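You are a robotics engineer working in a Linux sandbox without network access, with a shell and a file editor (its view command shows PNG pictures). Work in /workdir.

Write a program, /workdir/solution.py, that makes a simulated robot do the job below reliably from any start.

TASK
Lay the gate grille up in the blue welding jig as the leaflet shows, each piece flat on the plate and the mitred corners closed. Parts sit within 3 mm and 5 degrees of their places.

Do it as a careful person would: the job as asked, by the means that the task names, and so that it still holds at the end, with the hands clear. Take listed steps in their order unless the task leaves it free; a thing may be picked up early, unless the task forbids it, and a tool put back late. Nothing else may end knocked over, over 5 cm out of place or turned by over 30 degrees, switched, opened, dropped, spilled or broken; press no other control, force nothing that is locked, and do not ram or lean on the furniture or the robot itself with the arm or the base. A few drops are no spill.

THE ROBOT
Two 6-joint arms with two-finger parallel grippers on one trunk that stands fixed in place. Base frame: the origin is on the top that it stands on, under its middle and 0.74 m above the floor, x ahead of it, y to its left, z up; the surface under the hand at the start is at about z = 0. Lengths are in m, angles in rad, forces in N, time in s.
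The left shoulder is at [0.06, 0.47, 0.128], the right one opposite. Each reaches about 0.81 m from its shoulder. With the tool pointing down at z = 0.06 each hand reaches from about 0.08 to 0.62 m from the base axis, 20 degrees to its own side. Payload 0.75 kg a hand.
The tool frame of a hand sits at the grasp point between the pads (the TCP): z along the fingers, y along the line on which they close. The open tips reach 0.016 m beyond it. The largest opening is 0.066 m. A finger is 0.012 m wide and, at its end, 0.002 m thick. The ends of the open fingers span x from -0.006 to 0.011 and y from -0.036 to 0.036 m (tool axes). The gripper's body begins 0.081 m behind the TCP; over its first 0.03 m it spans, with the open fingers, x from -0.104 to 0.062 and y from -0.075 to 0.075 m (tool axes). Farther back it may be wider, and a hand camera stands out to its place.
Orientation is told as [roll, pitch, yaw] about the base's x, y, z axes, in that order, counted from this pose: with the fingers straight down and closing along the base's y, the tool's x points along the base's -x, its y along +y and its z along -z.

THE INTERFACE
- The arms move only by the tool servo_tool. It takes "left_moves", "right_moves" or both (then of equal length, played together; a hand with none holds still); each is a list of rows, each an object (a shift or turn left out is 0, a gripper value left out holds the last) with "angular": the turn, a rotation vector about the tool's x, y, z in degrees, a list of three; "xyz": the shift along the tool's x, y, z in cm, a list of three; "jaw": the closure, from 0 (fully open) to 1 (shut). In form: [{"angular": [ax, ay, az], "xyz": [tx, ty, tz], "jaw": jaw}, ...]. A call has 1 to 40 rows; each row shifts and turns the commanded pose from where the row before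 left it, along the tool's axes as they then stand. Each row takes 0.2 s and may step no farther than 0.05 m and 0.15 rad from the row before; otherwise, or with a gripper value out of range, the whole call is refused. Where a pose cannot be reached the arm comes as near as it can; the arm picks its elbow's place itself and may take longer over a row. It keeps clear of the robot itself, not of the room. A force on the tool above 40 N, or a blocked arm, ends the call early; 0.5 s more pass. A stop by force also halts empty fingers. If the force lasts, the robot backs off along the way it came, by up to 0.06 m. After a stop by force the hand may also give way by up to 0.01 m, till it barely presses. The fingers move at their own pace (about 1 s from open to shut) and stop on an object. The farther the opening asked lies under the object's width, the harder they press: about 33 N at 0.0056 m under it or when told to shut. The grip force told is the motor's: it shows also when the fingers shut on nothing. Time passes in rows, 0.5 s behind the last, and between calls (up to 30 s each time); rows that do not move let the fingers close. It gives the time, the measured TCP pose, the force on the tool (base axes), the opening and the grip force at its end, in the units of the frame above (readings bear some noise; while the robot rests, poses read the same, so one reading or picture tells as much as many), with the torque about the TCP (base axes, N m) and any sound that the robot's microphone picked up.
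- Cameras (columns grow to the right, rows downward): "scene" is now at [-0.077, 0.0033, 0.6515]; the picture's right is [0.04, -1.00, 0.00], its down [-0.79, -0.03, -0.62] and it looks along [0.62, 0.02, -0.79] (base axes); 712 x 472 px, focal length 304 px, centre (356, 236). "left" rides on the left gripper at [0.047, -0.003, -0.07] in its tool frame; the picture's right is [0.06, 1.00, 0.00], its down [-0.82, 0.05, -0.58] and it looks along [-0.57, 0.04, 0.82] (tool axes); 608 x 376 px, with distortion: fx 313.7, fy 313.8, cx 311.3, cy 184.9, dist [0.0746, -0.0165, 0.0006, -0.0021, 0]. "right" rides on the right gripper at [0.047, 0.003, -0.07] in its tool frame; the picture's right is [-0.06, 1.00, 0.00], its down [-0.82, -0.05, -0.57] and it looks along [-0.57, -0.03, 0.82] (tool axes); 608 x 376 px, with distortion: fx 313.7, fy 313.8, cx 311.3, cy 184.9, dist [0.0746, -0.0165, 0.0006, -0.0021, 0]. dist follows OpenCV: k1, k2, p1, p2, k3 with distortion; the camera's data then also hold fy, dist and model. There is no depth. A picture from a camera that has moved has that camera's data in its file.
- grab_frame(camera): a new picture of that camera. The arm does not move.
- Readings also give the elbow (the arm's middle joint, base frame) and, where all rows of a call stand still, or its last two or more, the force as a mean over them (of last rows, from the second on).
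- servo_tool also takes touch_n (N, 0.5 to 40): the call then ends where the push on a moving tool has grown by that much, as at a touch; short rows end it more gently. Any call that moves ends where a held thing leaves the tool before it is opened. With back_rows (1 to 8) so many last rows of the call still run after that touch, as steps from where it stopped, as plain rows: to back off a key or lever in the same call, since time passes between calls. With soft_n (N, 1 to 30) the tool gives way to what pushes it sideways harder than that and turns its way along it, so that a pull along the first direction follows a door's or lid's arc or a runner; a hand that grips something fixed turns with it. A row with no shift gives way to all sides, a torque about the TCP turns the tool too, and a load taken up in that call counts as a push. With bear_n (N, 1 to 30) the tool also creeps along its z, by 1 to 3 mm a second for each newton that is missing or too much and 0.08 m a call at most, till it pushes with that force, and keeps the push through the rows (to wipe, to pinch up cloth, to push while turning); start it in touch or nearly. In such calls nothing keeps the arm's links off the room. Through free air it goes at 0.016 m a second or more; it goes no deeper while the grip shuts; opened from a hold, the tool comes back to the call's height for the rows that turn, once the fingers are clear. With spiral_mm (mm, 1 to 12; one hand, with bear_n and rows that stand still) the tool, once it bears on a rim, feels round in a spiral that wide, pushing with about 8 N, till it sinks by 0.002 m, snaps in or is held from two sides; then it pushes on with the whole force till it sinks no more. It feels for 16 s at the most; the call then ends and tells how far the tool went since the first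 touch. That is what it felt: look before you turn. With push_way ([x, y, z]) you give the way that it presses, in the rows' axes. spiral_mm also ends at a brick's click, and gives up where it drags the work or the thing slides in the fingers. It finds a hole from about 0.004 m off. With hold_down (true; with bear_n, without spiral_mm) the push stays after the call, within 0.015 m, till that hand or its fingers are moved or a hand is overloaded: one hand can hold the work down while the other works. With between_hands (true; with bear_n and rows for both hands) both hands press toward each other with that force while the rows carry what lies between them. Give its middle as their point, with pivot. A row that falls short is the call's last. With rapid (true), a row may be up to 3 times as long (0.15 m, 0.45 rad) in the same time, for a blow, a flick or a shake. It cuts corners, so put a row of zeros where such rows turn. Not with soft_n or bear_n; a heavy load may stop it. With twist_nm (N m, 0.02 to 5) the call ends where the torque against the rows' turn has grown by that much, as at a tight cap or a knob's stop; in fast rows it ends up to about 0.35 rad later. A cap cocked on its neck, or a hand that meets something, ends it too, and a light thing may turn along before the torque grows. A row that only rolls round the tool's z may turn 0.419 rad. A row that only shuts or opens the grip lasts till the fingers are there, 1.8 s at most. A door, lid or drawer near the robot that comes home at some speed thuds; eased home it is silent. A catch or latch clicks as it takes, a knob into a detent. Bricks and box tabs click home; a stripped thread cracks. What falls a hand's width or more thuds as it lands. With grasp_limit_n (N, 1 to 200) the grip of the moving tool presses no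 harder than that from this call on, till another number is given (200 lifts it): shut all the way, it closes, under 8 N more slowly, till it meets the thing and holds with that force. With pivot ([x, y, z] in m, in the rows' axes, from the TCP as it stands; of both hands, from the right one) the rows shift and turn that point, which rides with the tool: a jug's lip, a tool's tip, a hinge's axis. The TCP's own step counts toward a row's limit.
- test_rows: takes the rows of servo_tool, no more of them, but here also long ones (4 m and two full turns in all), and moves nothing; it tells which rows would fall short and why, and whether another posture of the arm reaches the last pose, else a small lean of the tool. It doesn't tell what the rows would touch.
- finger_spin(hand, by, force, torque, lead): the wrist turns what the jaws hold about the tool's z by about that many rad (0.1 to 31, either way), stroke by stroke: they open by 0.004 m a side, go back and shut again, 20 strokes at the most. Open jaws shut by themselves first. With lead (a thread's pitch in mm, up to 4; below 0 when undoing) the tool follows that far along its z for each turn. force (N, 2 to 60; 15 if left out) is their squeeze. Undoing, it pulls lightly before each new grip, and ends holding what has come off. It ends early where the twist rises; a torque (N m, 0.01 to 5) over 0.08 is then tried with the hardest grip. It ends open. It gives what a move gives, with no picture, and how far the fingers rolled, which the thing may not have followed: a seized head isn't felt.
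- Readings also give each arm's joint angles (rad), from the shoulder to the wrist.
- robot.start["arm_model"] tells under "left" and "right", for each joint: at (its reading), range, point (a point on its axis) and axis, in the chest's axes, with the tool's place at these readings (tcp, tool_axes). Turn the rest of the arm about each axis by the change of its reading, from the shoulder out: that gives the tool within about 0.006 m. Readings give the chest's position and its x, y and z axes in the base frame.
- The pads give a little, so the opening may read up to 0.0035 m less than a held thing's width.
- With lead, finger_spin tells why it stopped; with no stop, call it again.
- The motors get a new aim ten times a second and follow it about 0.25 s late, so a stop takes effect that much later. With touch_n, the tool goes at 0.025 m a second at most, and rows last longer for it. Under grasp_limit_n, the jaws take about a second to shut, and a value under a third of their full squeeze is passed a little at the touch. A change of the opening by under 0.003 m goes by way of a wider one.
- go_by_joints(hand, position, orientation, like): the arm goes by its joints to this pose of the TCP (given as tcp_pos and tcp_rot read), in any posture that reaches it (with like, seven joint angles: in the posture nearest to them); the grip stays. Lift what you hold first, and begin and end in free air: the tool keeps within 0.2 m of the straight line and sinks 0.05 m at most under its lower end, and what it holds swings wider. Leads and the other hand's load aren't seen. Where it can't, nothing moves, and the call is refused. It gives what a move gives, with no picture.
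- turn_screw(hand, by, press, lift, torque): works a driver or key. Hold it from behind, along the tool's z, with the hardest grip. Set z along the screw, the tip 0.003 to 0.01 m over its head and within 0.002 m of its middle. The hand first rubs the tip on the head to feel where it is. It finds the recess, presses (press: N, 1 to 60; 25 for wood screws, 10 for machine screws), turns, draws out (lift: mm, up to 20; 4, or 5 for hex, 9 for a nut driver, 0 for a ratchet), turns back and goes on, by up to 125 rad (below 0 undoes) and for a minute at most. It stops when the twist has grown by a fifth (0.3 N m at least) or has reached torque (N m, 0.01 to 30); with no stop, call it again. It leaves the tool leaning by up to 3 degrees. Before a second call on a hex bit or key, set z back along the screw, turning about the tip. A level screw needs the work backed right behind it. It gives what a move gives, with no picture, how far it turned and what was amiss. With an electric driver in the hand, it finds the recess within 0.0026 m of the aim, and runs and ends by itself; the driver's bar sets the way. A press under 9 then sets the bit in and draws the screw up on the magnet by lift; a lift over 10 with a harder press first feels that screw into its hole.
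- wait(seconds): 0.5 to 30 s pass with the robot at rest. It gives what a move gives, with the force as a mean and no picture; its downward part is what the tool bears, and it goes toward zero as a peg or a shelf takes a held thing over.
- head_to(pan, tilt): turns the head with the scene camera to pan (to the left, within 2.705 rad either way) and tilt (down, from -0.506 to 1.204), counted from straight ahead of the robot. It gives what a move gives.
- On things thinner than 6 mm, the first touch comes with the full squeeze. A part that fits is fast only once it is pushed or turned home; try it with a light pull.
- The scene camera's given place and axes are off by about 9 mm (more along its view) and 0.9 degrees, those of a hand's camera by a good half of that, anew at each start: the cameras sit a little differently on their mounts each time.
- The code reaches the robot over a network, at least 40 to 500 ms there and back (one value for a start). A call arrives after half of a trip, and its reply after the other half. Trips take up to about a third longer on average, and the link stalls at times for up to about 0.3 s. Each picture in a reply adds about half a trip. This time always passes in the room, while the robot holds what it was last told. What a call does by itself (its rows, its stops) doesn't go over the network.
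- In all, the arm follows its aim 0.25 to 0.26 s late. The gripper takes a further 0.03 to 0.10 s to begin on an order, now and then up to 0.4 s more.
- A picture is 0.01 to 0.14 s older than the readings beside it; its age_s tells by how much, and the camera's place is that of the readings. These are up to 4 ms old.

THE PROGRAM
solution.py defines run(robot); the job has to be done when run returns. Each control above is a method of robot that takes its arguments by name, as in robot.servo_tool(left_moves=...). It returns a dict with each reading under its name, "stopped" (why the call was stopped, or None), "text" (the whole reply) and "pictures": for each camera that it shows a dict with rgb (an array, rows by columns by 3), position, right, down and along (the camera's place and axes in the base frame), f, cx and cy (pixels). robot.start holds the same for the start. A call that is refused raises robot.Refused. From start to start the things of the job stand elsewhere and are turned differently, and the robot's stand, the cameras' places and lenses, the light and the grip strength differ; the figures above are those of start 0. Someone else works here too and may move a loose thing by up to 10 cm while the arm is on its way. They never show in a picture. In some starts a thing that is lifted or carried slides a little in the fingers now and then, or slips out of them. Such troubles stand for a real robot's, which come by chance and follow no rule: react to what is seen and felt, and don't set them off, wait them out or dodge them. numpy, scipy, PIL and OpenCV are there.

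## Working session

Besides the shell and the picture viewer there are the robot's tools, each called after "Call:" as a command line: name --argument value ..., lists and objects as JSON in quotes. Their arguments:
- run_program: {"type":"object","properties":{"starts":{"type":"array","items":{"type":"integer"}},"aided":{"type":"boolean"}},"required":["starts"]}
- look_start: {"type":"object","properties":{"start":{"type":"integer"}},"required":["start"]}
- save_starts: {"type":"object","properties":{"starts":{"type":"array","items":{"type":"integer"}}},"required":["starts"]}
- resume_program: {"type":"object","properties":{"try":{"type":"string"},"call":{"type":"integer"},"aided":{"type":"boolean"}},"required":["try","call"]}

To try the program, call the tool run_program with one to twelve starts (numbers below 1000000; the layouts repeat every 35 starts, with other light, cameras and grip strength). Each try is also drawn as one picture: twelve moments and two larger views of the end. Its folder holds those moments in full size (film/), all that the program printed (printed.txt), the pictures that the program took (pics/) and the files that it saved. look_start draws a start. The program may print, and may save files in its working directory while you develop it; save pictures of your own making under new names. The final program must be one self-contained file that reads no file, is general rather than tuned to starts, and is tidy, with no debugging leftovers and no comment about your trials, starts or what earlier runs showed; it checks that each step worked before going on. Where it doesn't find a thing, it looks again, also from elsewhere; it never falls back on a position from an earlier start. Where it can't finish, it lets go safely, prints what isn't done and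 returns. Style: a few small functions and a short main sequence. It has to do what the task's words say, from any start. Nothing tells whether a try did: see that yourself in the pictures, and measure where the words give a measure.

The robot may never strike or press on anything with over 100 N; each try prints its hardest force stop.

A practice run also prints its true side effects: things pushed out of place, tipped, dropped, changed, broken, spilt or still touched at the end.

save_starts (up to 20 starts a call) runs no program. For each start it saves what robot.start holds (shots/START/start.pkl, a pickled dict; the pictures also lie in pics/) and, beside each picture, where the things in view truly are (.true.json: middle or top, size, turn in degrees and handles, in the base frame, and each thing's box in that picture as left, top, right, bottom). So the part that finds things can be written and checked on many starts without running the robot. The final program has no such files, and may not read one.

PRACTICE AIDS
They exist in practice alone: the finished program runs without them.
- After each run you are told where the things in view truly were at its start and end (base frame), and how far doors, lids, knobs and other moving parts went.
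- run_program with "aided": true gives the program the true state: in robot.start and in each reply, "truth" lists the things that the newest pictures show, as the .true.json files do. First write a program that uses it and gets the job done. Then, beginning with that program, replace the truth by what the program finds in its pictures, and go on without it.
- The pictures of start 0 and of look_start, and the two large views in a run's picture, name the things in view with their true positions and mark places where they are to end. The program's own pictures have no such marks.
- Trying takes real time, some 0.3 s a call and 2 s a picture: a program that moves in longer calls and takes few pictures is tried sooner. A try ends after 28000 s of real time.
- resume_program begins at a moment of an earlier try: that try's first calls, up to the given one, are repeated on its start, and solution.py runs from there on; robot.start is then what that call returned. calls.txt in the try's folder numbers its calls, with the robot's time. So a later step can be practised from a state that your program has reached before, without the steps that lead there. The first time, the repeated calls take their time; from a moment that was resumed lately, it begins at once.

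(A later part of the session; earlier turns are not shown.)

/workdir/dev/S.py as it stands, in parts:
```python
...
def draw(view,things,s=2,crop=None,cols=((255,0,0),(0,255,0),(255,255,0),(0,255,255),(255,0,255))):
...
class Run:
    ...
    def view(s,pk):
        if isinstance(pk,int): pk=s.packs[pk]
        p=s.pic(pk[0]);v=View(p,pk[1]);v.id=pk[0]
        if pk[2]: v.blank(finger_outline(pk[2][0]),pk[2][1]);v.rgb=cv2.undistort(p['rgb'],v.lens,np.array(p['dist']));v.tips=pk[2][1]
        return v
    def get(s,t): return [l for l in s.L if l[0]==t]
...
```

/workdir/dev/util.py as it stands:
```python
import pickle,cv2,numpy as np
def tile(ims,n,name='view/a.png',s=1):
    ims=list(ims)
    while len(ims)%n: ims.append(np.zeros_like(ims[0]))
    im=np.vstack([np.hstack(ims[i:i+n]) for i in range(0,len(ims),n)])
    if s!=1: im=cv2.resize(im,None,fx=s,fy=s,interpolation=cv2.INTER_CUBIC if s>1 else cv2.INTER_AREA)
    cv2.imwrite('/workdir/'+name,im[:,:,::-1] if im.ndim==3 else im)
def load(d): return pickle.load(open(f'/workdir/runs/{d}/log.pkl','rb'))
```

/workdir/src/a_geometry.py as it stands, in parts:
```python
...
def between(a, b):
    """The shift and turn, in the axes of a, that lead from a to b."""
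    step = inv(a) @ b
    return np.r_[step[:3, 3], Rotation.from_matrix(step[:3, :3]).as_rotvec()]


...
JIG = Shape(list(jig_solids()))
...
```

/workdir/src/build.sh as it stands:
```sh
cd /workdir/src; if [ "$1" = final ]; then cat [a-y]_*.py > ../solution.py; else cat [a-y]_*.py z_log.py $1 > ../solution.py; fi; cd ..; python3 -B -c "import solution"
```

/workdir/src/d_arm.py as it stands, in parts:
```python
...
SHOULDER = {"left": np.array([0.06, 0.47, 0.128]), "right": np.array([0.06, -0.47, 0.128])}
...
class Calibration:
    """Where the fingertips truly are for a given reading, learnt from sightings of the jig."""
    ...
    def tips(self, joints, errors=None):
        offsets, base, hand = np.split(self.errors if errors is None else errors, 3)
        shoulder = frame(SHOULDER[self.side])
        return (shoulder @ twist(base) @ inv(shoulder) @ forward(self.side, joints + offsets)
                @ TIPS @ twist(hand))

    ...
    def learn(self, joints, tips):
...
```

```bash
cd /workdir; cat > dev/n.sh <<'E'
# usage: n.sh run from to [grep]
sed -n "$2,$3p" /workdir/runs/$1/notes.txt | grep -E "${4:-.}" | sed -E 's/cpu[0-9.]+//; s/ +/ /g; s/\[ /[/g; s/\. / /g; s/^ ?[0-9.]+ //' | cut -c1-170
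E
sh dev/n.sh 012_start35 15 85
```

```text
c116 p36 PLAN ring right 0.2 [277.3 -248.2 27.1] y45.0 t0.2 -> [327.9 -70.9 22 ] y60.6 t0.0 grasp [0 0 -3 0 -0 0.] 
c121 p37 look [-0.3 0.1 0 0 -0 0 ] 0.68 true-est [6.7 -7.9 -2.2] tilt 0
c125 p37 settle z43 n3 [0.7 -0.9] F [1 1 -2.]
c127 p37 settle z24 n2 [1 -1.3] F [2 1 -1.]
c128 p37 hold gap 52.9 [1.4 0 1.4 0 -0.2 0 ]
c129 p38 check [0 0 0 0 0 0.] true-est [5.9 -7.3 -2.2] tilt 0
c131 p39 check [0 0 0 0 0 0.] true-est [5.3 -7.1 -1.9] tilt 1
c133 p40 check [0 0 0 0 0 0.] true-est [-0.3 -0.2 -1.3] tilt 0
c135 p40 settle z44 n2 [0.4 0.5] F [1 1 1.]
c138 p40 settle z28 n3 [0.9 0.2] F [-1 -0 0.]
c141 p40 settle z18 n3 [0.7 0.1] F [-1 -1 7.]
c142 p41 check [0 0 0 0 0 0.] true-est [-0.1 -0.8 -0.6] tilt 0
c151 p43 inspect ring 0.75 [328.3 -71.1 21 ] y0.0 t1.6 
c151 p43 review place 2 [0.4 1.8] jig [-72.3 27.2 21 ] y-90.6 t1.6 true-est [0.2 0.3 1 ] tilt 0
c151 p43 PLAN ring right 0.2 [392.7 -195.8 26.1] y45.0 t0.2 -> [383.1 -70.4 22 ] y45.6 t0.0 grasp [0 0 -3 0 -0 0.] 
c154 p44 look [2.3 -0.5 -0.1 0 0 -0 ] 0.67 true-est [6 -1.1 -1 ] tilt 0
c157 p44 settle z42 n2 [0.6 -0.8] F [1 1 2.]
c159 p44 settle z23 n2 [0.5 0.4] F [1 1 1.]
c160 p44 hold gap 52.6 [0.6 0 -0.3 0 -0 0 ]
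c161 p45 check [0 0 0 0 0 0.] true-est [6 -0.2 -1 ] tilt 0
c163 p46 check [0 0 0 0 0 0.] true-est [6.1 -0.5 -0.5] tilt 1
c165 p47 check [0 0 0 0 0 0.] true-est [2.5 1.4 -0.1] tilt 0
c170 p47 settle z45 n5 [0.6 -1.6] F [-2 -3 -1.]
c171 p47 settle z29 n1 [0.7 1.9] F [0 1 2.]
c177 p47 settle z20 n6 [1.1 1.9] F [-0 -2 15.]
c178 p48 check [0 0 0 0 0 0.] true-est [2.3 1.5 -0.5] tilt 5
c187 p50 inspect ring 0.72 [383.3 -70.1 21.3] y0.0 t1.7 
c187 p50 review place 3 [0.3 1.5] jig [-71.9 -27.7 21.3] y-90.6 t1.7 true-est [-0.7 0.9 0.7] tilt 0
c187 p50 PLAN ring right 0.9 [499.6 -401.7 11.9] y15.0 t0.9 -> [326.5 73.5 22 ] y60.6 t0.0 grasp [0 0 -3 0 -11 0.] 
c190 p51 TROUBLE the ring is not where it was
c190 p51 look [1.7 3.5 0.1 -0 -0 -0 ] 0.19 true-est [18.8 8.2 -1.7] tilt 0
c196 p53 inspect ring 0.77 [509.9 -393.1 10.7] y0.0 t0.9 
c196 p53 review place None [346.8 11.7] jig [-396.2 -151.2 10.7] y-90.6 t0.9 true-est [5.7 4.2 -0.8] tilt 0
c196 p53 PLAN ring right 0.9 [509.9 -393.1 10.7] y15.0 t0.9 -> [326.5 73.5 22 ] y60.6 t0.0 grasp [0 0 -3 0 -11 0.] 
c199 p54 look [0.6 -0.2 0.4 -0 -0.2 0 ] 0.76 true-est [6 2.8 -1.2] tilt 0
c201 p54 settle z27 n1 [1 0.5] F [0 -0 -0.]
c202 p54 settle z8 n1 [0.4 -0.7] F [-1 0 -1.]
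c203 p54 hold gap 52.8 [0.9 0 1.5 0 -0.2 0 ]
c204 p55 check [-0 0 0 0 -0 0.] true-est [6.2 2.6 -1.2] tilt 0
c206 p56 check [-0 0 0 0 -0 0.] true-est [6 3.4 -1.4] tilt 0
c208 p57 check [-0 0 0 0 -0 0.] true-est [-1.7 2 0.2] tilt 1
c209 p57 settle z44 n1 [0.2 2.5] F [0 1 1.]
c210 p57 settle z28 n1 [0.6 2.1] F [0 2 0.]
c216 p57 settle z18 n6 [2 0.3] F [6 10 0.]
c217 p58 check [-0 0 0 0 -0 0.] true-est [-2.2 1.4 -0.8] tilt 1
c226 p60 inspect ring 0.73 [325.9 73.5 21.6] y-0.0 t0.8 
c226 p60 review place 0 [0.7 0.7] jig [72.3 28.2 21.6] y-90.6 t0.8 true-est [0.3 -0.3 0.4] tilt 0
c227 p60 !! test_rows None ["right hand would fall short: row 22, 23 (row 22: the arm would meet the robot's body; short by 0.012 m and 0.0 rad; no clear posture reaches 
c228 p60 !! test_rows None ["right hand would fall short: row 24, 25 (row 24: the arm would meet the robot's body; short by 0.015 m and 0.0 rad; no clear posture reaches 
c229 p60 PLAN ring right 2.0 [204.9 -392.8 10.6] y45.0 t0.3 -> [381.7 74 22 ] y-149.4 t0.0 grasp [0 0 -3 0 23 0.] 
c232 p61 TROUBLE the ring is not where it was
c232 p61 look [0.5 -5.8 -0 0 -0 0 ] 0.16 true-est [10.5 -13.3 -0.7] tilt 0
c238 p63 inspect ring 0.76 [219.6 -395 8.8] y0.0 t0.8 
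c238 p63 review place None [341.7 13.6] jig [-395.2 139.1 8.8] y-90.6 t0.8 true-est [2.1 0.2 1.2] tilt 0
c239 p63 !! test_rows None ["right hand would fall short: row 23 (row 23: the arm would meet the robot's body; short by 0.058 m and 0.0 rad; no clear posture reaches the 
c240 p63 PLAN ring right 2.0 [219.6 -395 8.8] y30.0 t0.8 -> [381.7 74 22 ] y-149.4 t0.0 grasp [0 0 -3 0 23 0.] 
c243 p64 look [-0.7 -0.2 0 0 -0 0 ] 0.71 true-est [2.7 -0.7 1.2] tilt 0
c246 p64 settle z25 n2 [1.1 0.2] F [1 0 -0.]
c249 p64 !! servo_tool stopped in row 2 (right hand): the force on the tool passed its limit at 41 N (the readings are from after the stop); the commanded pose is now the
c249 p64 TROUBLE the right arm stopped: stopped in row 2 (right hand): the force on the tool passed its limit at 41 N (the readings are from after the stop); the commande
c258 p66 inspect ring 0.59 [220.3 -396.9 9.2] y-0.0 t0.7 
c258 p66 review place None [343.3 13.1] jig [-397.1 138.5 9.2] y-90.6 t0.7 true-est [1.4 2.1 0.8] tilt 0
c259 p66 !! test_rows None ["right hand would fall short: row 16, 17 (row 16: the arm would meet the robot's body; short by 0.055 m and 0.0 rad; no clear posture reaches 
c260 p66 PLAN ring right 2.0 [220.3 -396.9 9.2] y30.0 t0.7 -> [381.7 74 22 ] y-149.4 t0.0 grasp [0 0 -3 0 23 0.] 
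c263 p67 look [-1.1 1.6 -0 0 -0 0 ] 0.70 true-est [3.3 -0.5 0.8] tilt 0
c265 p67 settle z25 n1 [1.1 0.4] F [1 1 2.]
c269 p67 settle z6 n4 [2.1 3.2] F [-1 0 10.]
c270 p67 hold gap 52.5 [-1.8 0 -2.3 0 0.3 0 ]
c271 p68 check [0 0 0 0 -0 0.] true-est [3.3 -0.6 0.8] tilt 0
c273 p69 check [0 0 0 0 -0 0.] true-est [3.8 -0.6 1.4] tilt 0
c276 p70 check [0 0 0 0 -0 0.] true-est [-0 -0.8 0.1] tilt 4
```

```bash
cd /workdir/dev; cat > t8.py <<'E'
from S import *
for d in sys.argv[1:]:
  R=Run(d)
  for h in SHOULDER:
    L=[l for l in R.get('learn') if l[1]==h];c=Calibration(h);c.sightings=[(l[2],l[3]) for l in L[:-1]];t=time.time();c.learn(*L[-1][2:4])
    print(d,h,len(L),'%.1fs'%(time.time()-t),c.errors/c.SPREAD)
    for l in L[:8]: print('  ',l[5],between(l[4],l[3])*U,between(c.tips(l[2]),l[3])*U)
    print('  rest',np.std([between(c.tips(l[2]),l[3])*U for l in L[4:]],0))
E
python3 t8.py 012_start35; cat > t9.py <<'E'
from S import *
R=Run('012_start35');ims=[]
for l in [l for l in R.get('learn') if l[1]=='right'][:4]:
    v=R.view(l[5]);v.pose=l[3]@inv(l[4])@v.pose;ims.append(draw(v,[(JIG,R.jig)],1.3))
tile(ims,2)
E
python3 t9.py
```

```text
012_start35 left 31 1.1s [ 1.7  0.7 -0.2 -1.3  0.2 -1.3  0.9 -0.6 -0.   0.3 -1.6  0.1 -0.4  0.1 -1.5 -0.3  0.  -0.2]
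   3 [-13.5  10.7  -0.5   2.7   0.8  -5.4] [ 0.  -0.2  0.2  0.1  0.1  0.1]
   4 [-0.6 -1.1 -0.3 -0.7  0.1 -0.2] [ 0.9 -0.6 -0.5 -0.4  0.1 -0. ]
   5 [ 0.1  0.8  1.1 -0.1 -0.4  0.2] [-0.5 -0.7 -0.4  0.1 -0.1  0.1]
   6 [ 0.3  0.6  0.4  0.3 -0.  -0.1] [ 0.3  0.9  0.4  0.3 -0.3 -0. ]
   79 [-0.4  0.   0.5 -0.   0.  -0. ] [-0.6 -0.5  1.   0.1  0.1  0. ]
   80 [-0.3  0.3  0.5  0.   0.1  0. ] [ 1.  -0.6  1.  -0.3  0.1  0.1]
   96 [-0.5  0.   0.8  0.  -0.2  0. ] [-0.5 -0.4  0.8  0.2 -0.1  0. ]
   97 [-0.1  0.5 -0.1  0.3  0.  -0.1] [ 0.4  1.   0.1  0.2 -0.3 -0.1]
  rest [0.9 0.5 0.8 0.3 0.3 0.2]
012_start35 right 22 0.9s [ 0.4  0.4  0.4 -0.2  0.7 -0.5  1.9 -0.7 -0.1  0.2 -0.9  0.  -0.3  0.1  0.4  0.2 -0.  -0.1]
   8 [  0.4 -28.6   1.4   0.9   2.1  -1.8] [-0.2 -1.  -1.  -0.1 -0.  -0.1]
   9 [-1.2 -0.3  0.4 -0.1 -0.4  0.1] [ 0.5 -0.2 -0.3 -0.1 -0.2  0. ]
   10 [-2.2  1.1 -0.3  1.2  1.5 -0.4] [-1.9  1.5 -0.1  1.4  1.4 -0.5]
   11 [ 3.7 -1.7  1.   0.3 -0.1  0.1] [ 0.2 -0.5  0.   0.1 -0.   0. ]
   42 [-0.6 -1.6  1.7 -0.3  0.1  0.1] [-0.2 -0.5  0.4 -0.1  0.1 -0. ]
   43 [-1.2  2.   0.1 -0.1  0.   0. ] [-0.4 -0.2 -0.4 -0.2  0.1 -0.1]
   49 [-1.8  0.5  0.4 -0.2  0.   0. ] [-0.5 -0.7  0.  -0.1  0.  -0.1]
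   50 [0.6 1.8 0.1 0.3 0.2 0. ] [-0.6  0.7 -0.1  0.2  0.3 -0. ]
  rest [0.3 0.6 0.6 0.2 0.2 0.1]
```

View /workdir/view/a.png

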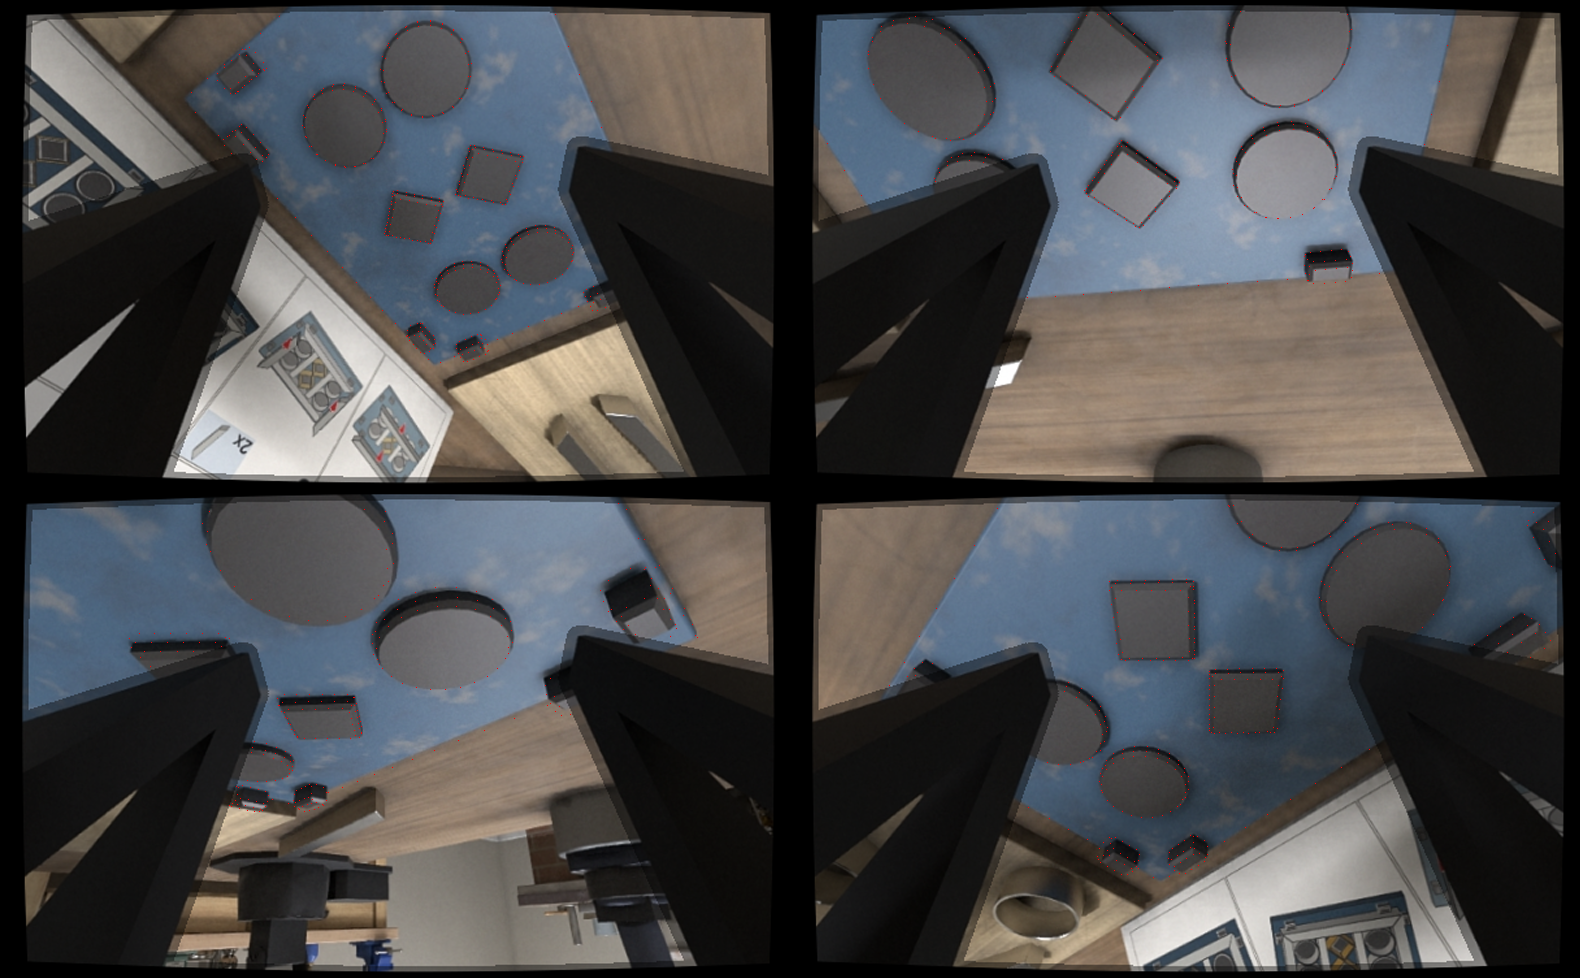

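```bash
cd /workdir; sh dev/n.sh 012_start114 45 400 'PLAN|review|TROUBLE|look|hold' | sed 's/true-est/T/; s/PLAN //' | head -90 | tail -68
```

```text
c370 p91 bar right 3.0 [321.7 6.6 19.5] y85.6 t0.5 -> [320.8 7.2 20 ] y85.0 t0.0 grasp [0 0 -1 0 -0 0.] 
c373 p92 look [-0.2 0.5 0 -0 0 0.1] 0.72 T [-0 0.2 0.5] tilt 0
c384 p92 hold gap 15.0 [-0.9 0 -1.5 0 0.2 0 ]
c400 p96 review place 1 [1 0.8] jig [-35.8 -0.8 19.4] y-89.9 t1.0 T [-0.8 0.6 0.6] tilt 0
c400 p96 bar right 2.2 [436.7 -312.1 22.2] y86.4 t1.4 -> [249.1 13.5 20 ] y85.0 t0.0 grasp [0 0 -1 0 -0 0.] 
c403 p97 look [0.2 -1.7 -0 0 -0 0.1] 0.78 T [-0.8 3.3 0.9] tilt 0
c408 p97 hold gap 15.0 [0.9 0 0.7 0 0 0 ]
c440 p103 review place None [2.9 0.2] jig [34.5 2.5 19.9] y-90.0 t0.1 T [0.5 -0.6 0.1] tilt 0
c440 p103 bar right 2.3 [250.3 10.9 19.9] y85.0 t0.1 -> [249.1 13.5 20 ] y85.0 t0.0 grasp [0 0 -1 0 -0 0.] 
c443 p104 look [-0.5 0.1 0 0 0 0.1] 0.74 T [1 -0.7 0.1] tilt 0
c453 p104 hold gap 15.0 [-0.7 0 0.7 0 0.2 0 ]
c468 p108 review place None [1 0.5] jig [35.8 -0.6 19.7] y-89.5 t0.9 T [0.3 -0.6 0.3] tilt 0
c468 p108 bar right 2.8 [249.3 14.1 19.7] y85.5 t0.9 -> [249.1 13.5 20 ] y85.0 t0.0 grasp [0 0 -1 0 -0 0.] 
c471 p109 look [-0.2 -0.2 0 0 0 -0.1] 0.74 T [0.5 -0.4 0.3] tilt 0
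c478 p109 hold gap 15.0 [-0 0 0.7 0 -0.4 0 ]
c493 p113 review place None [1.4 0.6] jig [35 -0.6 19.5] y-90.3 t0.4 T [0.4 -0.8 0.5] tilt 0
c493 p113 bar right 2.8 [250.1 14 19.5] y84.7 t0.4 -> [249.1 13.5 20 ] y85.0 t0.0 grasp [0 0 -1 0 -0 0.] 
c496 p114 look [-0.3 0.2 0 0 0 -0.1] 0.73 T [0.7 -1.1 0.5] tilt 0
c506 p114 hold gap 15.0 [-1.3 0 -0.6 0 0.2 0 ]
c520 p118 review place 0 [2 0.5] jig [34.6 -1.2 19.8] y-89.9 t1.2 T [-0.1 -0.4 0.2] tilt 0
c521 p118 long tube left 1.4 [172.8 283.3 10.9] y113.3 t0.7 -> [290.6 75.1 22 ] y-5.0 t0.0 grasp [-17 0 1 0 -0 180.] 
c526 p119 look [0.4 -0.3 0 -0 0 -0.1] 0.61 T [-0.8 -0.7 -0.9] tilt 0
c531 p119 hold gap 19.4 [-0.3 -0 0.7 0 0.1 -0 ]
c562 p125 review place None [1.9 2.2] jig [-0.8 -65.5 21.3] y-179.7 t4.0 T [-0.6 0.8 0.7] tilt 0
c562 p125 long tube left 1.2 [291.5 75.5 21.3] y-4.7 t4.0 -> [290.6 75.1 22 ] y-5.0 t0.0 grasp [-17 0 1 0 -0 0.] 
c565 p126 look [0.4 0.7 0.1 0 -0.1 -0.1] 0.69 T [-1 0.1 0.6] tilt 0
c572 p126 hold gap 19.4 [1.1 0 2.2 0 0.1 0 ]
c588 p130 review place None [3.4 2.2] jig [0.8 -63.7 21.1] y-179.4 t4.2 T [0.2 0.4 0.9] tilt 0
c588 p130 long tube left 1.3 [289.7 73.9 21.1] y-4.4 t4.2 -> [290.6 75.1 22 ] y-5.0 t0.0 grasp [-17 0 1 0 -0 0.] 
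c591 p131 look [1 0.5 0.2 0 -0.1 -0.1] 0.65 T [-0.8 -0 0.7] tilt 0
c599 p131 hold gap 19.7 [-0.2 0 0.7 0 0.1 0 ]
c617 p135 review place None [2.3 2.2] jig [0.4 -63.9 21.2] y179.8 t4.3 T [-0.2 0.2 0.9] tilt 0
c617 p135 long tube left 1.2 [290.1 74 21.2] y-5.2 t4.3 -> [290.6 75.1 22 ] y-5.0 t0.0 grasp [-17 0 1 0 -0 0.] 
c620 p136 look [0.8 0.4 0.1 0 -0.1 -0.1] 0.65 T [-0.9 -0.1 0.7] tilt 0
c627 p136 hold gap 19.4 [0.8 0 2 0 0 0 ]
c645 p140 review place None [2.1 2.3] jig [1.3 -64.3 20.9] y-179.8 t4.2 T [-0.4 0.7 1.1] tilt 0
c645 p140 long tube left 1.3 [289.3 74.6 20.9] y-4.8 t4.2 -> [290.6 75.1 22 ] y-5.0 t0.0 grasp [-17 0 1 0 -0 0.] 
c648 p141 look [0.6 0.5 0.2 0 -0.1 -0 ] 0.68 T [-1 0.2 1 ] tilt 0
c653 p141 hold gap 19.4 [0.8 0 -0.2 0 -0.1 0 ]
c667 p145 review place None [2.3 2.2] jig [1 -64.5 21 ] y-179.6 t4.2 T [-0.6 0.5 1 ] tilt 0
c667 p145 long tube left 1.2 [289.5 74.7 21 ] y-4.6 t4.2 -> [290.6 75.1 22 ] y-5.0 t0.0 grasp [-17 0 1 0 -0 0.] 
c670 p146 look [0.7 0.3 0.2 0 -0.1 -0.1] 0.68 T [-1.4 0.2 0.8] tilt 0
c675 p146 hold gap 19.4 [0.3 0 -0.4 0 -0.1 0 ]
c693 p150 review place 1 [1.8 2.1] jig [0.4 -65.5 21.1] y-179.7 t3.7 T [-0.3 0.6 0.9] tilt 0
c693 p150 long tube left 1.9 [318.8 314.5 25.9] y90.1 t0.1 -> [279.3 -54.4 22 ] y175.0 t0.0 grasp [17 0 -3 0 -0 180.] 
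c696 p151 TROUBLE the long tube is not where it was
c696 p151 look [0 -0.5 -0 0 -0 0 ] 0.05 T [0.9 -26.1 -0.9] tilt 0
c713 p156 long tube left 1.9 [341.2 313.5 24.2] y102.9 t0.5 -> [279.3 -54.4 22 ] y175.0 t0.0 grasp [17 0 -3 0 -0 180.] 
c716 p157 look [1.4 -0.4 -0 0 -0.1 0.1] 0.66 T [-0.4 -3.6 0.8] tilt 0
c721 p157 hold gap 19.4 [0.1 0 -0.6 0 -0.1 -0 ]
c746 p163 review place None [1.9 3.6] jig [-0.4 65.7 20.7] y0.5 t1.3 T [0.7 -1.4 1.3] tilt 0
c746 p163 long tube right 2.1 [279.6 -55.1 20.7] y175.5 t1.3 -> [279.3 -54.4 22 ] y175.0 t0.0 grasp [-17 0 1 -18 -0 179.] 
c751 p164 look [0.5 -0.6 0 -0 -0 -0.3] 0.72 T [0.2 -0.8 1.3] tilt 0
c756 p164 hold gap 19.4 [-0.1 0 1.3 0 -0.1 -0 ]
c772 p168 review place 0 [1 1.7] jig [-0.2 65.3 21 ] y-0.1 t3.0 T [0.5 -0.1 1 ] tilt 0
c772 p168 short tube left 5.2 [469.6 316.1 11 ] y94.1 t88.1 -> [300 260 29.9] y-65.0 t145.0 grasp [0 5 -0 -90 -0 0.] 
c777 p169 look [-1.4 0 -2.2 -0 0.1 -0.1] 0.64 T [0.6 -1.1 3.4] tilt 90
c782 p169 hold gap 19.4 [0.8 -0.5 0 0 0 0 ]
c800 p175 review place None [320.8 21 ] jig [-7.4 -255.7 23 ] y-60.0 t88.8 T [-1 2 2.1] tilt 90
c800 p175 short tube None 
c800 p175 TROUBLE no way to take the short tube
c806 p177 review place None [288.5 20.9] jig [-7.2 -256.4 22.6] y119.9 t91.1 T [1.8 2.3 -1.9] tilt 90
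c806 p177 short tube None 
c806 p177 TROUBLE no way to take the short tube
c812 p179 review place None [288.5 21.5] jig [-7.2 -256.4 23 ] y119.8 t91.5 T [1.8 2 -1.9] tilt 90
c812 p179 short tube None 
c812 p179 TROUBLE no way to take the short tube
c818 p181 review place None [288.1 20.8] jig [-7.5 -256.2 22.5] y120.0 t91.0 T [1.5 2.4 -1.8] tilt 90
```

```bash
cd /workdir && wc -l src/* dev/* && cat build.sh && cat src/a_geometry.py
```

```text
   177 src/a_geometry.py
   193 src/b_vision.py
     1 src/build.sh
    96 src/c_find.py
    77 src/d_arm.py
   153 src/e_motion.py
   174 src/f_bench.py
   117 src/g_plan.py
   170 src/h_work.py
     7 src/z_gather.py
    84 src/z_log.py
    37 dev/S.py
    71 dev/base0.py
     7 dev/err0.py
    31 dev/err1.py
    12 dev/fing0.py
    55 dev/fing1.py
    24 dev/fr0.py
    11 dev/fr1.py
    95 dev/jig0.py
  4386 dev/jigposes.pkl
     6 dev/mounts.pkl
     2 dev/n.sh
     3 dev/o0
     3 dev/o1
    46 dev/p1.py
    13 dev/rect0.py
    12 dev/sheet.py
    16 dev/t1.py
    19 dev/t2.py
    27 dev/t3.py
    11 dev/t4.py
    17 dev/t5.py
     9 dev/t6.py
     9 dev/t7.py
     8 dev/t8.py
     5 dev/t9.py
     8 dev/util.py
  6192 totalcat: build.sh: No such file or directory
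```

```bash
cd /workdir && cat src/b_vision.py src/c_find.py
```

```text
# ---------------------------------------------------------------- fitting shapes to pictures

DARK, BRIGHT, BLUE = np.array([(-1, 0, 0), (1, 0, 0), (0, 1, 0)])


def blur(image, sigma):
    return cv2.GaussianBlur(image, (0, 0), sigma)


def sample(image, pixels):
    pixels = np.clip(pixels, -9, 9999).astype(np.float32)
    return cv2.remap(image, pixels[..., 0], pixels[..., 1], cv2.INTER_LINEAR,
                     borderMode=cv2.BORDER_REPLICATE)


def hidden(points, eye, things):
    """Which points the things, given as (shape, pose), hide from the eye."""
    covered = np.zeros(len(points), bool)
    for shape, pose in things:
        starts, end = apply(inv(pose), points), apply(inv(pose), eye)
        for hull in shape.hulls:
            pace = (end - starts) @ hull[:, :3].T + 1e-12
            crossing = -(starts @ hull[:, :3].T + hull[:, 3] + 0.2 * MM) / pace
            enters = np.where(pace < 0, crossing, 0).max(1, initial=0)
            covered |= enters < np.where(pace > 0, crossing, 1).min(1)
    return covered


class View:
    """A picture without distortion, as brightness, blueness and greenness in units of its grain."""

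    def __init__(self, picture, pose):
        self.pose = pose
        self.lens = np.array([(picture["f"], 0, picture["cx"]),
                              (0, picture.get("fy", picture["f"]), picture["cy"]), (0, 0, 1)])
        rgb = np.asarray(picture["rgb"], np.float32)
        source = np.dstack(cv2.initUndistortRectifyMap(
            self.lens, np.array(picture.get("dist", [0.0] * 5)), None, self.lens,
            rgb.shape[1::-1], cv2.CV_32FC1))
        red, green, blue = np.moveaxis(np.log(sample(blur(rgb, 0.6), source) + 25), 2, 0)
        self.tones = np.dstack([(red + green + blue) / 3, blur(blue - red, 0.6),
                                blur(green - (red + blue) / 2, 0.6)])
        steps = np.hypot(*np.gradient(self.tones, axis=(0, 1)))
        self.grain = 2 * np.median(steps[::3, ::3], axis=(0, 1)) + np.float32(0.002)
        self.clear = ((source > 1) & (source < np.array(rgb.shape[1::-1]) - 2)).all(2).astype(np.uint8)
        self.clear = cv2.erode(self.clear, np.ones((7, 7)), borderValue=0)

    def project(self, points):
        rays = apply(inv(self.pose), points) @ self.lens.T
        return rays[..., :2] / np.maximum(rays[..., 2:], 0.005)

    def blank(self, shape, pose, margin=7):
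        """Leaves out the part of the picture that a shape covers."""
        for solid in shape.solids:
            outline = cv2.convexHull(self.project(apply(pose, solid)).astype(np.int32))
            cv2.fillConvexPoly(self.clear, outline, 0)
            cv2.polylines(self.clear, [outline], True, 0, 2 * margin)

    def sees(self, points):
        return sample(self.clear, self.project(points)[None])[0] > 0

    def facing(self, shape, pose):
        """For each edge point, how many of its two faces look toward the camera."""
        rays = apply(inv(pose), self.pose[:3, 3]) - shape.points
        return (np.einsum("nfk,nk->nf", shape.faces, rays) > 0).sum(1)

    def edges(self, shape, pose, reach, tint=None, others=()):
        """Looks across each visible edge point for the picture's edge, up to reach pixels away.

        Gives the points' numbers, how the pose moves them across their edge, and the found edges'
        offsets and strengths. With a tint it takes only the outline, where that tint ends.
        """
        facing, points = self.facing(shape, pose), apply(pose, shape.points)
        index = np.flatnonzero((facing > 0 if tint is None else facing == 1) & self.sees(points))
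        index = index[~hidden(points[index], self.pose[:3, 3],
                              list(others) + [(shape, pose)] * (shape is JIG))]
        if not len(index):
            return index, np.zeros((0, 6)), np.zeros(0), np.zeros(0)
        pixels = self.project(points[index])
        slopes = np.stack([self.project(points[index] + 1e-5 * axis) - pixels
                           for axis in pose[:3, :3].T], 1) / 1e-5
        along = unit(np.einsum("nk,nkp->np", shape.tangents[index], slopes))
        across = along[:, ::-1] * (1, -1)
        across *= np.sign(np.einsum("nk,nkp,np->n", shape.faces[index].sum(1), slopes, across))[:, None]
        pull = np.einsum("nkp,np->nk", slopes, across)
        steps = np.arange(-reach - 1.5, reach + 1.51, 0.25)
        line = pixels[:, None] + steps[:, None] * across[:, None]
        tones = sum(sample(self.tones, line + side * along[:, None]) for side in (-2, 0, 2)) / 3
        change, steps = (tones[:, :-8] - tones[:, 8:]) / self.grain, steps[5:-5]
        change = norm(change, axis=2) if tint is None else np.maximum(change @ tint, 0)
        peak = (change[:, 1:-1] >= change[:, :-2]) & (change[:, 1:-1] >= change[:, 2:])
        change = change[:, 1:-1]
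        best = (peak * change * np.exp(-(steps / reach) ** 2)).argmax(1)
        strength = (peak * change)[np.arange(len(best)), best]
        crest = np.maximum(change - 0.8 * strength[:, None], 0) * (abs(steps - steps[best, None]) < 1.6)
        offset = crest @ steps / (crest.sum(1) + 1e-9)
        return index, np.c_[pull, np.cross(shape.points[index], pull)], offset, strength

    def onto_plane(self, points, height):
        """Where the rays through these points meet a level plane."""
        rays = points - self.pose[:3, 3]
        return (self.pose[:3, 3] + rays * (height - self.pose[2, 3]) / rays[:, 2:])[:, :2]

    def edge_maps(self, middle, cells, step, tint=None):
        """For 16 directions, how edge-like each cell of a level grid around the middle looks."""
        line = np.arange(-cells, cells + 1) * step
        pixels = self.project(middle + np.stack(np.meshgrid(line, line, 0, indexing="ij"), -1)[:, :, 0])
        zoom = max(1, norm(pixels[cells, cells] - pixels[cells + 1, cells + 1]) / 1.4)
        tones = sample(blur(self.tones, 0.4 * zoom), pixels) / self.grain
        slope_x, slope_y = 2 * np.array(np.gradient(tones, axis=(0, 1)))
        changes = np.array([slope_x * np.cos(a) + slope_y * np.sin(a)
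                            for a in np.arange(8, dtype=np.float32) * np.pi / 8])
        if tint is None:
            changes = np.tile(np.sqrt(np.einsum("...k,...k", changes, changes)), (2, 1, 1))
        else:
            changes = np.concatenate([-changes @ tint, changes @ tint])
        maps = belief(np.maximum(changes - abs(np.roll(changes, 4, 0)), 0))
        return np.where(sample(self.clear, pixels), 255 * maps, 40).astype(np.uint8)


def belief(strength):
    """How surely a change of tone, in units of grain, is the edge of a thing."""
    return strength ** 2 / (strength ** 2 + 25)


def edge_worth(shape, pose):
    """A piece's sides mirror the table, so the edges of its top count most."""
    upper = (shape.faces @ pose[2, :3]).max(1) > 0.75
    return np.where(upper | (not isinstance(shape, Piece)), 1, 0.25).astype(np.float32)


def fit(views, shape, guess, spread, reaches, tint=None, others=()):
    """Draws a shape onto the edges in the views, from coarse to fine.

    The spread tells how far the guess may be off, along and about its own axes; each view may
    also be a little off by itself. Gives the pose and the share of the edges that were found,
    which is low if any zone of the shape, such as one end of a piece, is missing.
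    """
    pose, slack = guess, np.zeros((len(views), 3))
    prior = np.r_[spread, np.full(slack.size, 0.7 * MM if len(views) > 1 else 1e-6)] ** -2.0
    for reach in reaches:
        seen = [view.edges(shape, pose @ frame(shift), reach, tint, others)
                for view, shift in zip(views, slack)]
        index, pulls, offsets, strengths = map(np.concatenate, zip(*seen))
        rows = np.c_[pulls, block_diag(*[pull[:, :3] for _, pull, _, _ in seen])]
        worth = edge_worth(shape, pose)[index]
        so_far, step, scale = np.r_[between(guess, pose), slack.ravel()], 0 * prior, reach / 3
        for _ in range(6):
            weight = worth * belief(strengths) / (1 + ((offsets - rows @ step) / scale) ** 2) / reach ** 2
            step = np.linalg.solve(rows.T * weight @ rows + np.diag(prior),
                                   rows.T * weight @ offsets - prior * so_far)
        pose, slack = pose @ twist(step[:6]), slack + step[6:].reshape(-1, 3)
    found = worth * belief(strengths) * np.exp(-0.5 * (offsets - rows @ step) ** 2)
    shown, found = (np.bincount(shape.zones[index], amount, 1) for amount in (worth, found))
    shares = (found + 0.1) / (shown + 0.5)
    return pose, np.exp(np.average(np.log(shares), weights=np.clip(shown, 0.01, 3)))


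def template(view, shape, pose, height, tint):
    """A shape's visible edge points as the view casts them on a level plane, and their directions."""
    worth = edge_worth(shape, pose)
    faces = shape.faces @ pose[:3, :3].T
    index = np.flatnonzero((view.facing(shape, pose) > 0) & ((faces[..., 2].max(1) > 0.75) | (tint is None)))
    points = apply(pose, shape.points[index])
    flat = view.onto_plane(points, height)
    along = view.onto_plane(points + MM * shape.tangents[index] @ pose[:3, :3].T, height) - flat
    across = along[:, ::-1] * (1, -1)
    across *= np.where((across * faces[index].sum(1)[:, :2]).sum(1) < 0, -1, 1)[:, None]
    ways = np.rint(np.arctan2(across[:, 1], across[:, 0]) * 8 / np.pi).astype(int)
    weights = worth[index] * (shape.zones[index] == np.arange(shape.zones.max() + 1)[:, None])
    return flat, ways, weights / (weights.sum(1, keepdims=True) + 1e-6)


def scan(views, shape, poses, middle, reach, step, tint=None):
    """Slides each pose over the table within reach of the middle; gives (score, pose), best first."""
    half, margin = round(reach / step), round((1.5 * abs(shape.corners).max() + 0.03) / step)
    windows = [sliding_window_view(view.edge_maps(middle, half + margin, step, tint),
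                                   (2 * half + 1,) * 2, axis=(1, 2)) for view in views]
    scores = []
    for pose in level(*middle[:2]) @ poses:
        shares = 0
        for view, window in zip(views, windows):
            flat, ways, weights = template(view, shape, pose, middle[2], tint)
            rows, columns = np.clip(np.rint((flat - middle[:2]) / step) + margin, 0, 2 * margin).astype(int).T
            shares = shares + np.tensordot(weights, window[ways, rows, columns], 1) / (255 * len(views))
        scores.append(np.prod(shares + 0.05, axis=0))
    scores = np.array(scores)
    peaks = np.argwhere((scores == cv2.dilate(scores.max(0), np.ones((5, 5))))
                        | (scores == scores.max((1, 2), keepdims=True)))
    return [(scores[k, i, j] ** (1 / len(shares)), level(*middle[:2] + step * (np.array([i, j]) - half)) @ poses[k])
            for k, i, j in peaks[np.argsort(-scores[tuple(peaks.T)])[:100]]]


# ---------------------------------------------------------------- finding things

FLAT = np.array([0.02, 0.02, 1e-4, 1e-4, 1e-4, 0.1])


def find_flat(view, shape, tint, count=1):
    """The clearest places, anywhere on the table, of a flat thing that stands out by a tint."""
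    turns = np.array([level(yaw=yaw) for yaw in np.arange(0, np.pi, 0.05)])
    poses = []
    for score, pose in scan([view], shape, turns, np.array([0.3, 0, 0.014]), 0.65, 0.006, tint):
        if score > 0.3 and all(apart(pose, other) > 0.2 for other in poses):
            poses.append(pose)
    return [fit([view], shape, pose, FLAT, (4, 3, 2, 1), tint)[0] for pose in poses[:count]]


def find_leaflet(view):
    fits = [fit([view], LEAFLET, level(x, y), [0.1, 0.1, 0.002, 0.005, 0.005, 0.1], (30, 20, 12, 6, 3, 2), BRIGHT)
            for x in (0.45, 0.55, 0.65) for y in np.arange(-0.3, 0.31, 0.1)]
    return max(fits, key=lambda result: result[1])[0]


def sight_jig(view, guess, rough=False, others=()):
    """The jig's pose as one view shows it, and the share of its edges that were found."""
    if rough:
        guess, _ = fit([view], JIG_PLATE, guess, [0.05] * 3 + [0.15] * 3, (60, 45, 30, 20, 12, 8, 5), BLUE)
    return fit([view], JIG, guess, [0.005] * 3 + [0.02] * 3, (8, 5, 3, 2, 1.5, 1.5), others=others)


def resting(piece, turn, floor):
    """The piece, turned so, with its lowest corner at the height of the floor."""
    return level(z=floor - apply(turn, piece.corners)[:, 2].min()) @ turn


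def postures(piece, yaws, floors, leans):
    """Ways in which a piece may lie: flat on a floor, or leaning from the first onto an edge."""
    rolls = (0, np.pi / 2, -np.pi / 2) if piece.turns == 1 else (0,)
    ways = np.arange(0, 2 * np.pi, np.pi / 4) if piece.hollow else (np.pi / 2, -np.pi / 2)
    slope = BOARD_TOP * MM / piece.length
    poses = []
    for yaw, roll in itertools.product(yaws, rolls):
        turn = level(yaw=yaw) @ frame(turn=(roll, 0, 0))
        poses += [resting(piece, turn, floor) for floor in floors]
        poses += [resting(piece, frame(turn=slope * lean * level(yaw=yaw + way)[:3, 0]) @ turn, floors[0])
                  for lean in leans for way in ways]
    return np.array(poses)


def all_yaws(piece, step):
    count = int(np.ceil(np.pi * piece.length / piece.turns / step / 2)) if piece is not RING else 1
    return np.arange(count) * 2 * np.pi / piece.turns / count


def distance_to(points, things):
    """How far each point lies outside the nearest of the things, given as (shape, pose)."""
    nearest = np.full(len(points), 1.0)
    for shape, pose in things:
        local = apply(inv(pose), points)
        close = ((local > shape.corners.min(0) - 0.04) & (local < shape.corners.max(0) + 0.04)).all(1)
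        for hull in shape.hulls if close.any() else ():
            nearest[close] = np.minimum(nearest[close], (local[close] @ hull[:, :3].T + hull[:, 3]).max(1))
    return nearest


def overlaps(piece, pose, things):
    core = np.vstack([piece.points * 0.8, piece.points * 0.3])
    return (distance_to(apply(pose, core), things) < 0).mean() > 0.1


def candidates(view, pieces, tint, known):
    """Where the scene picture may show such pieces, apart from known things, best first."""
    rated = []
    for piece in pieces:
        step = 0.002 if piece.hollow else 0.003
        poses = postures(piece, all_yaws(piece, 0.003), [0.005], [1.3] * (piece.turns > 1))
        hits = [hit for x in (0.12, 0.45) for y in np.arange(-0.66, 0.7, 0.33)
                for hit in scan([view], piece, poses, np.array([x, y, 0.027]), 0.165, step, tint)]
        rated += [(score, piece, pose) for score, pose in hits]
    chosen = []
    for score, piece, pose in sorted(rated, key=lambda hit: -hit[0]):
        if score > 0.27 and not overlaps(piece, pose, known + chosen):
            chosen.append((piece, pose))
            piece.last = score
            yield piece, pose


def locate(views, piece, guess, reach, floors, others=()):
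    """The best fit of a piece near a guess, however it leans; gives (pose, share found)."""
    yaws = all_yaws(piece, 0.0012)
    yaws = yaws[piece.hollow | (abs(np.sin(yaws - heading(guess))) < 0.025 / piece.length)]
    poses = postures(piece, yaws, floors, (1.1, 1.5, 1.9))
    hits = scan(views, piece, poses, np.r_[guess[:2, 3], 0.028], reach, 0.0015)
    fits = [fit(views, piece, pose, [0.004] * 3 + [0.15] * 3, (6, 4, 3, 2, 2), others=others)
            for pose in itertools.islice((pose for _, pose in hits if not overlaps(piece, pose, others)), 8)]
    return max(fits, key=lambda result: result[1], default=(guess, 0))
```

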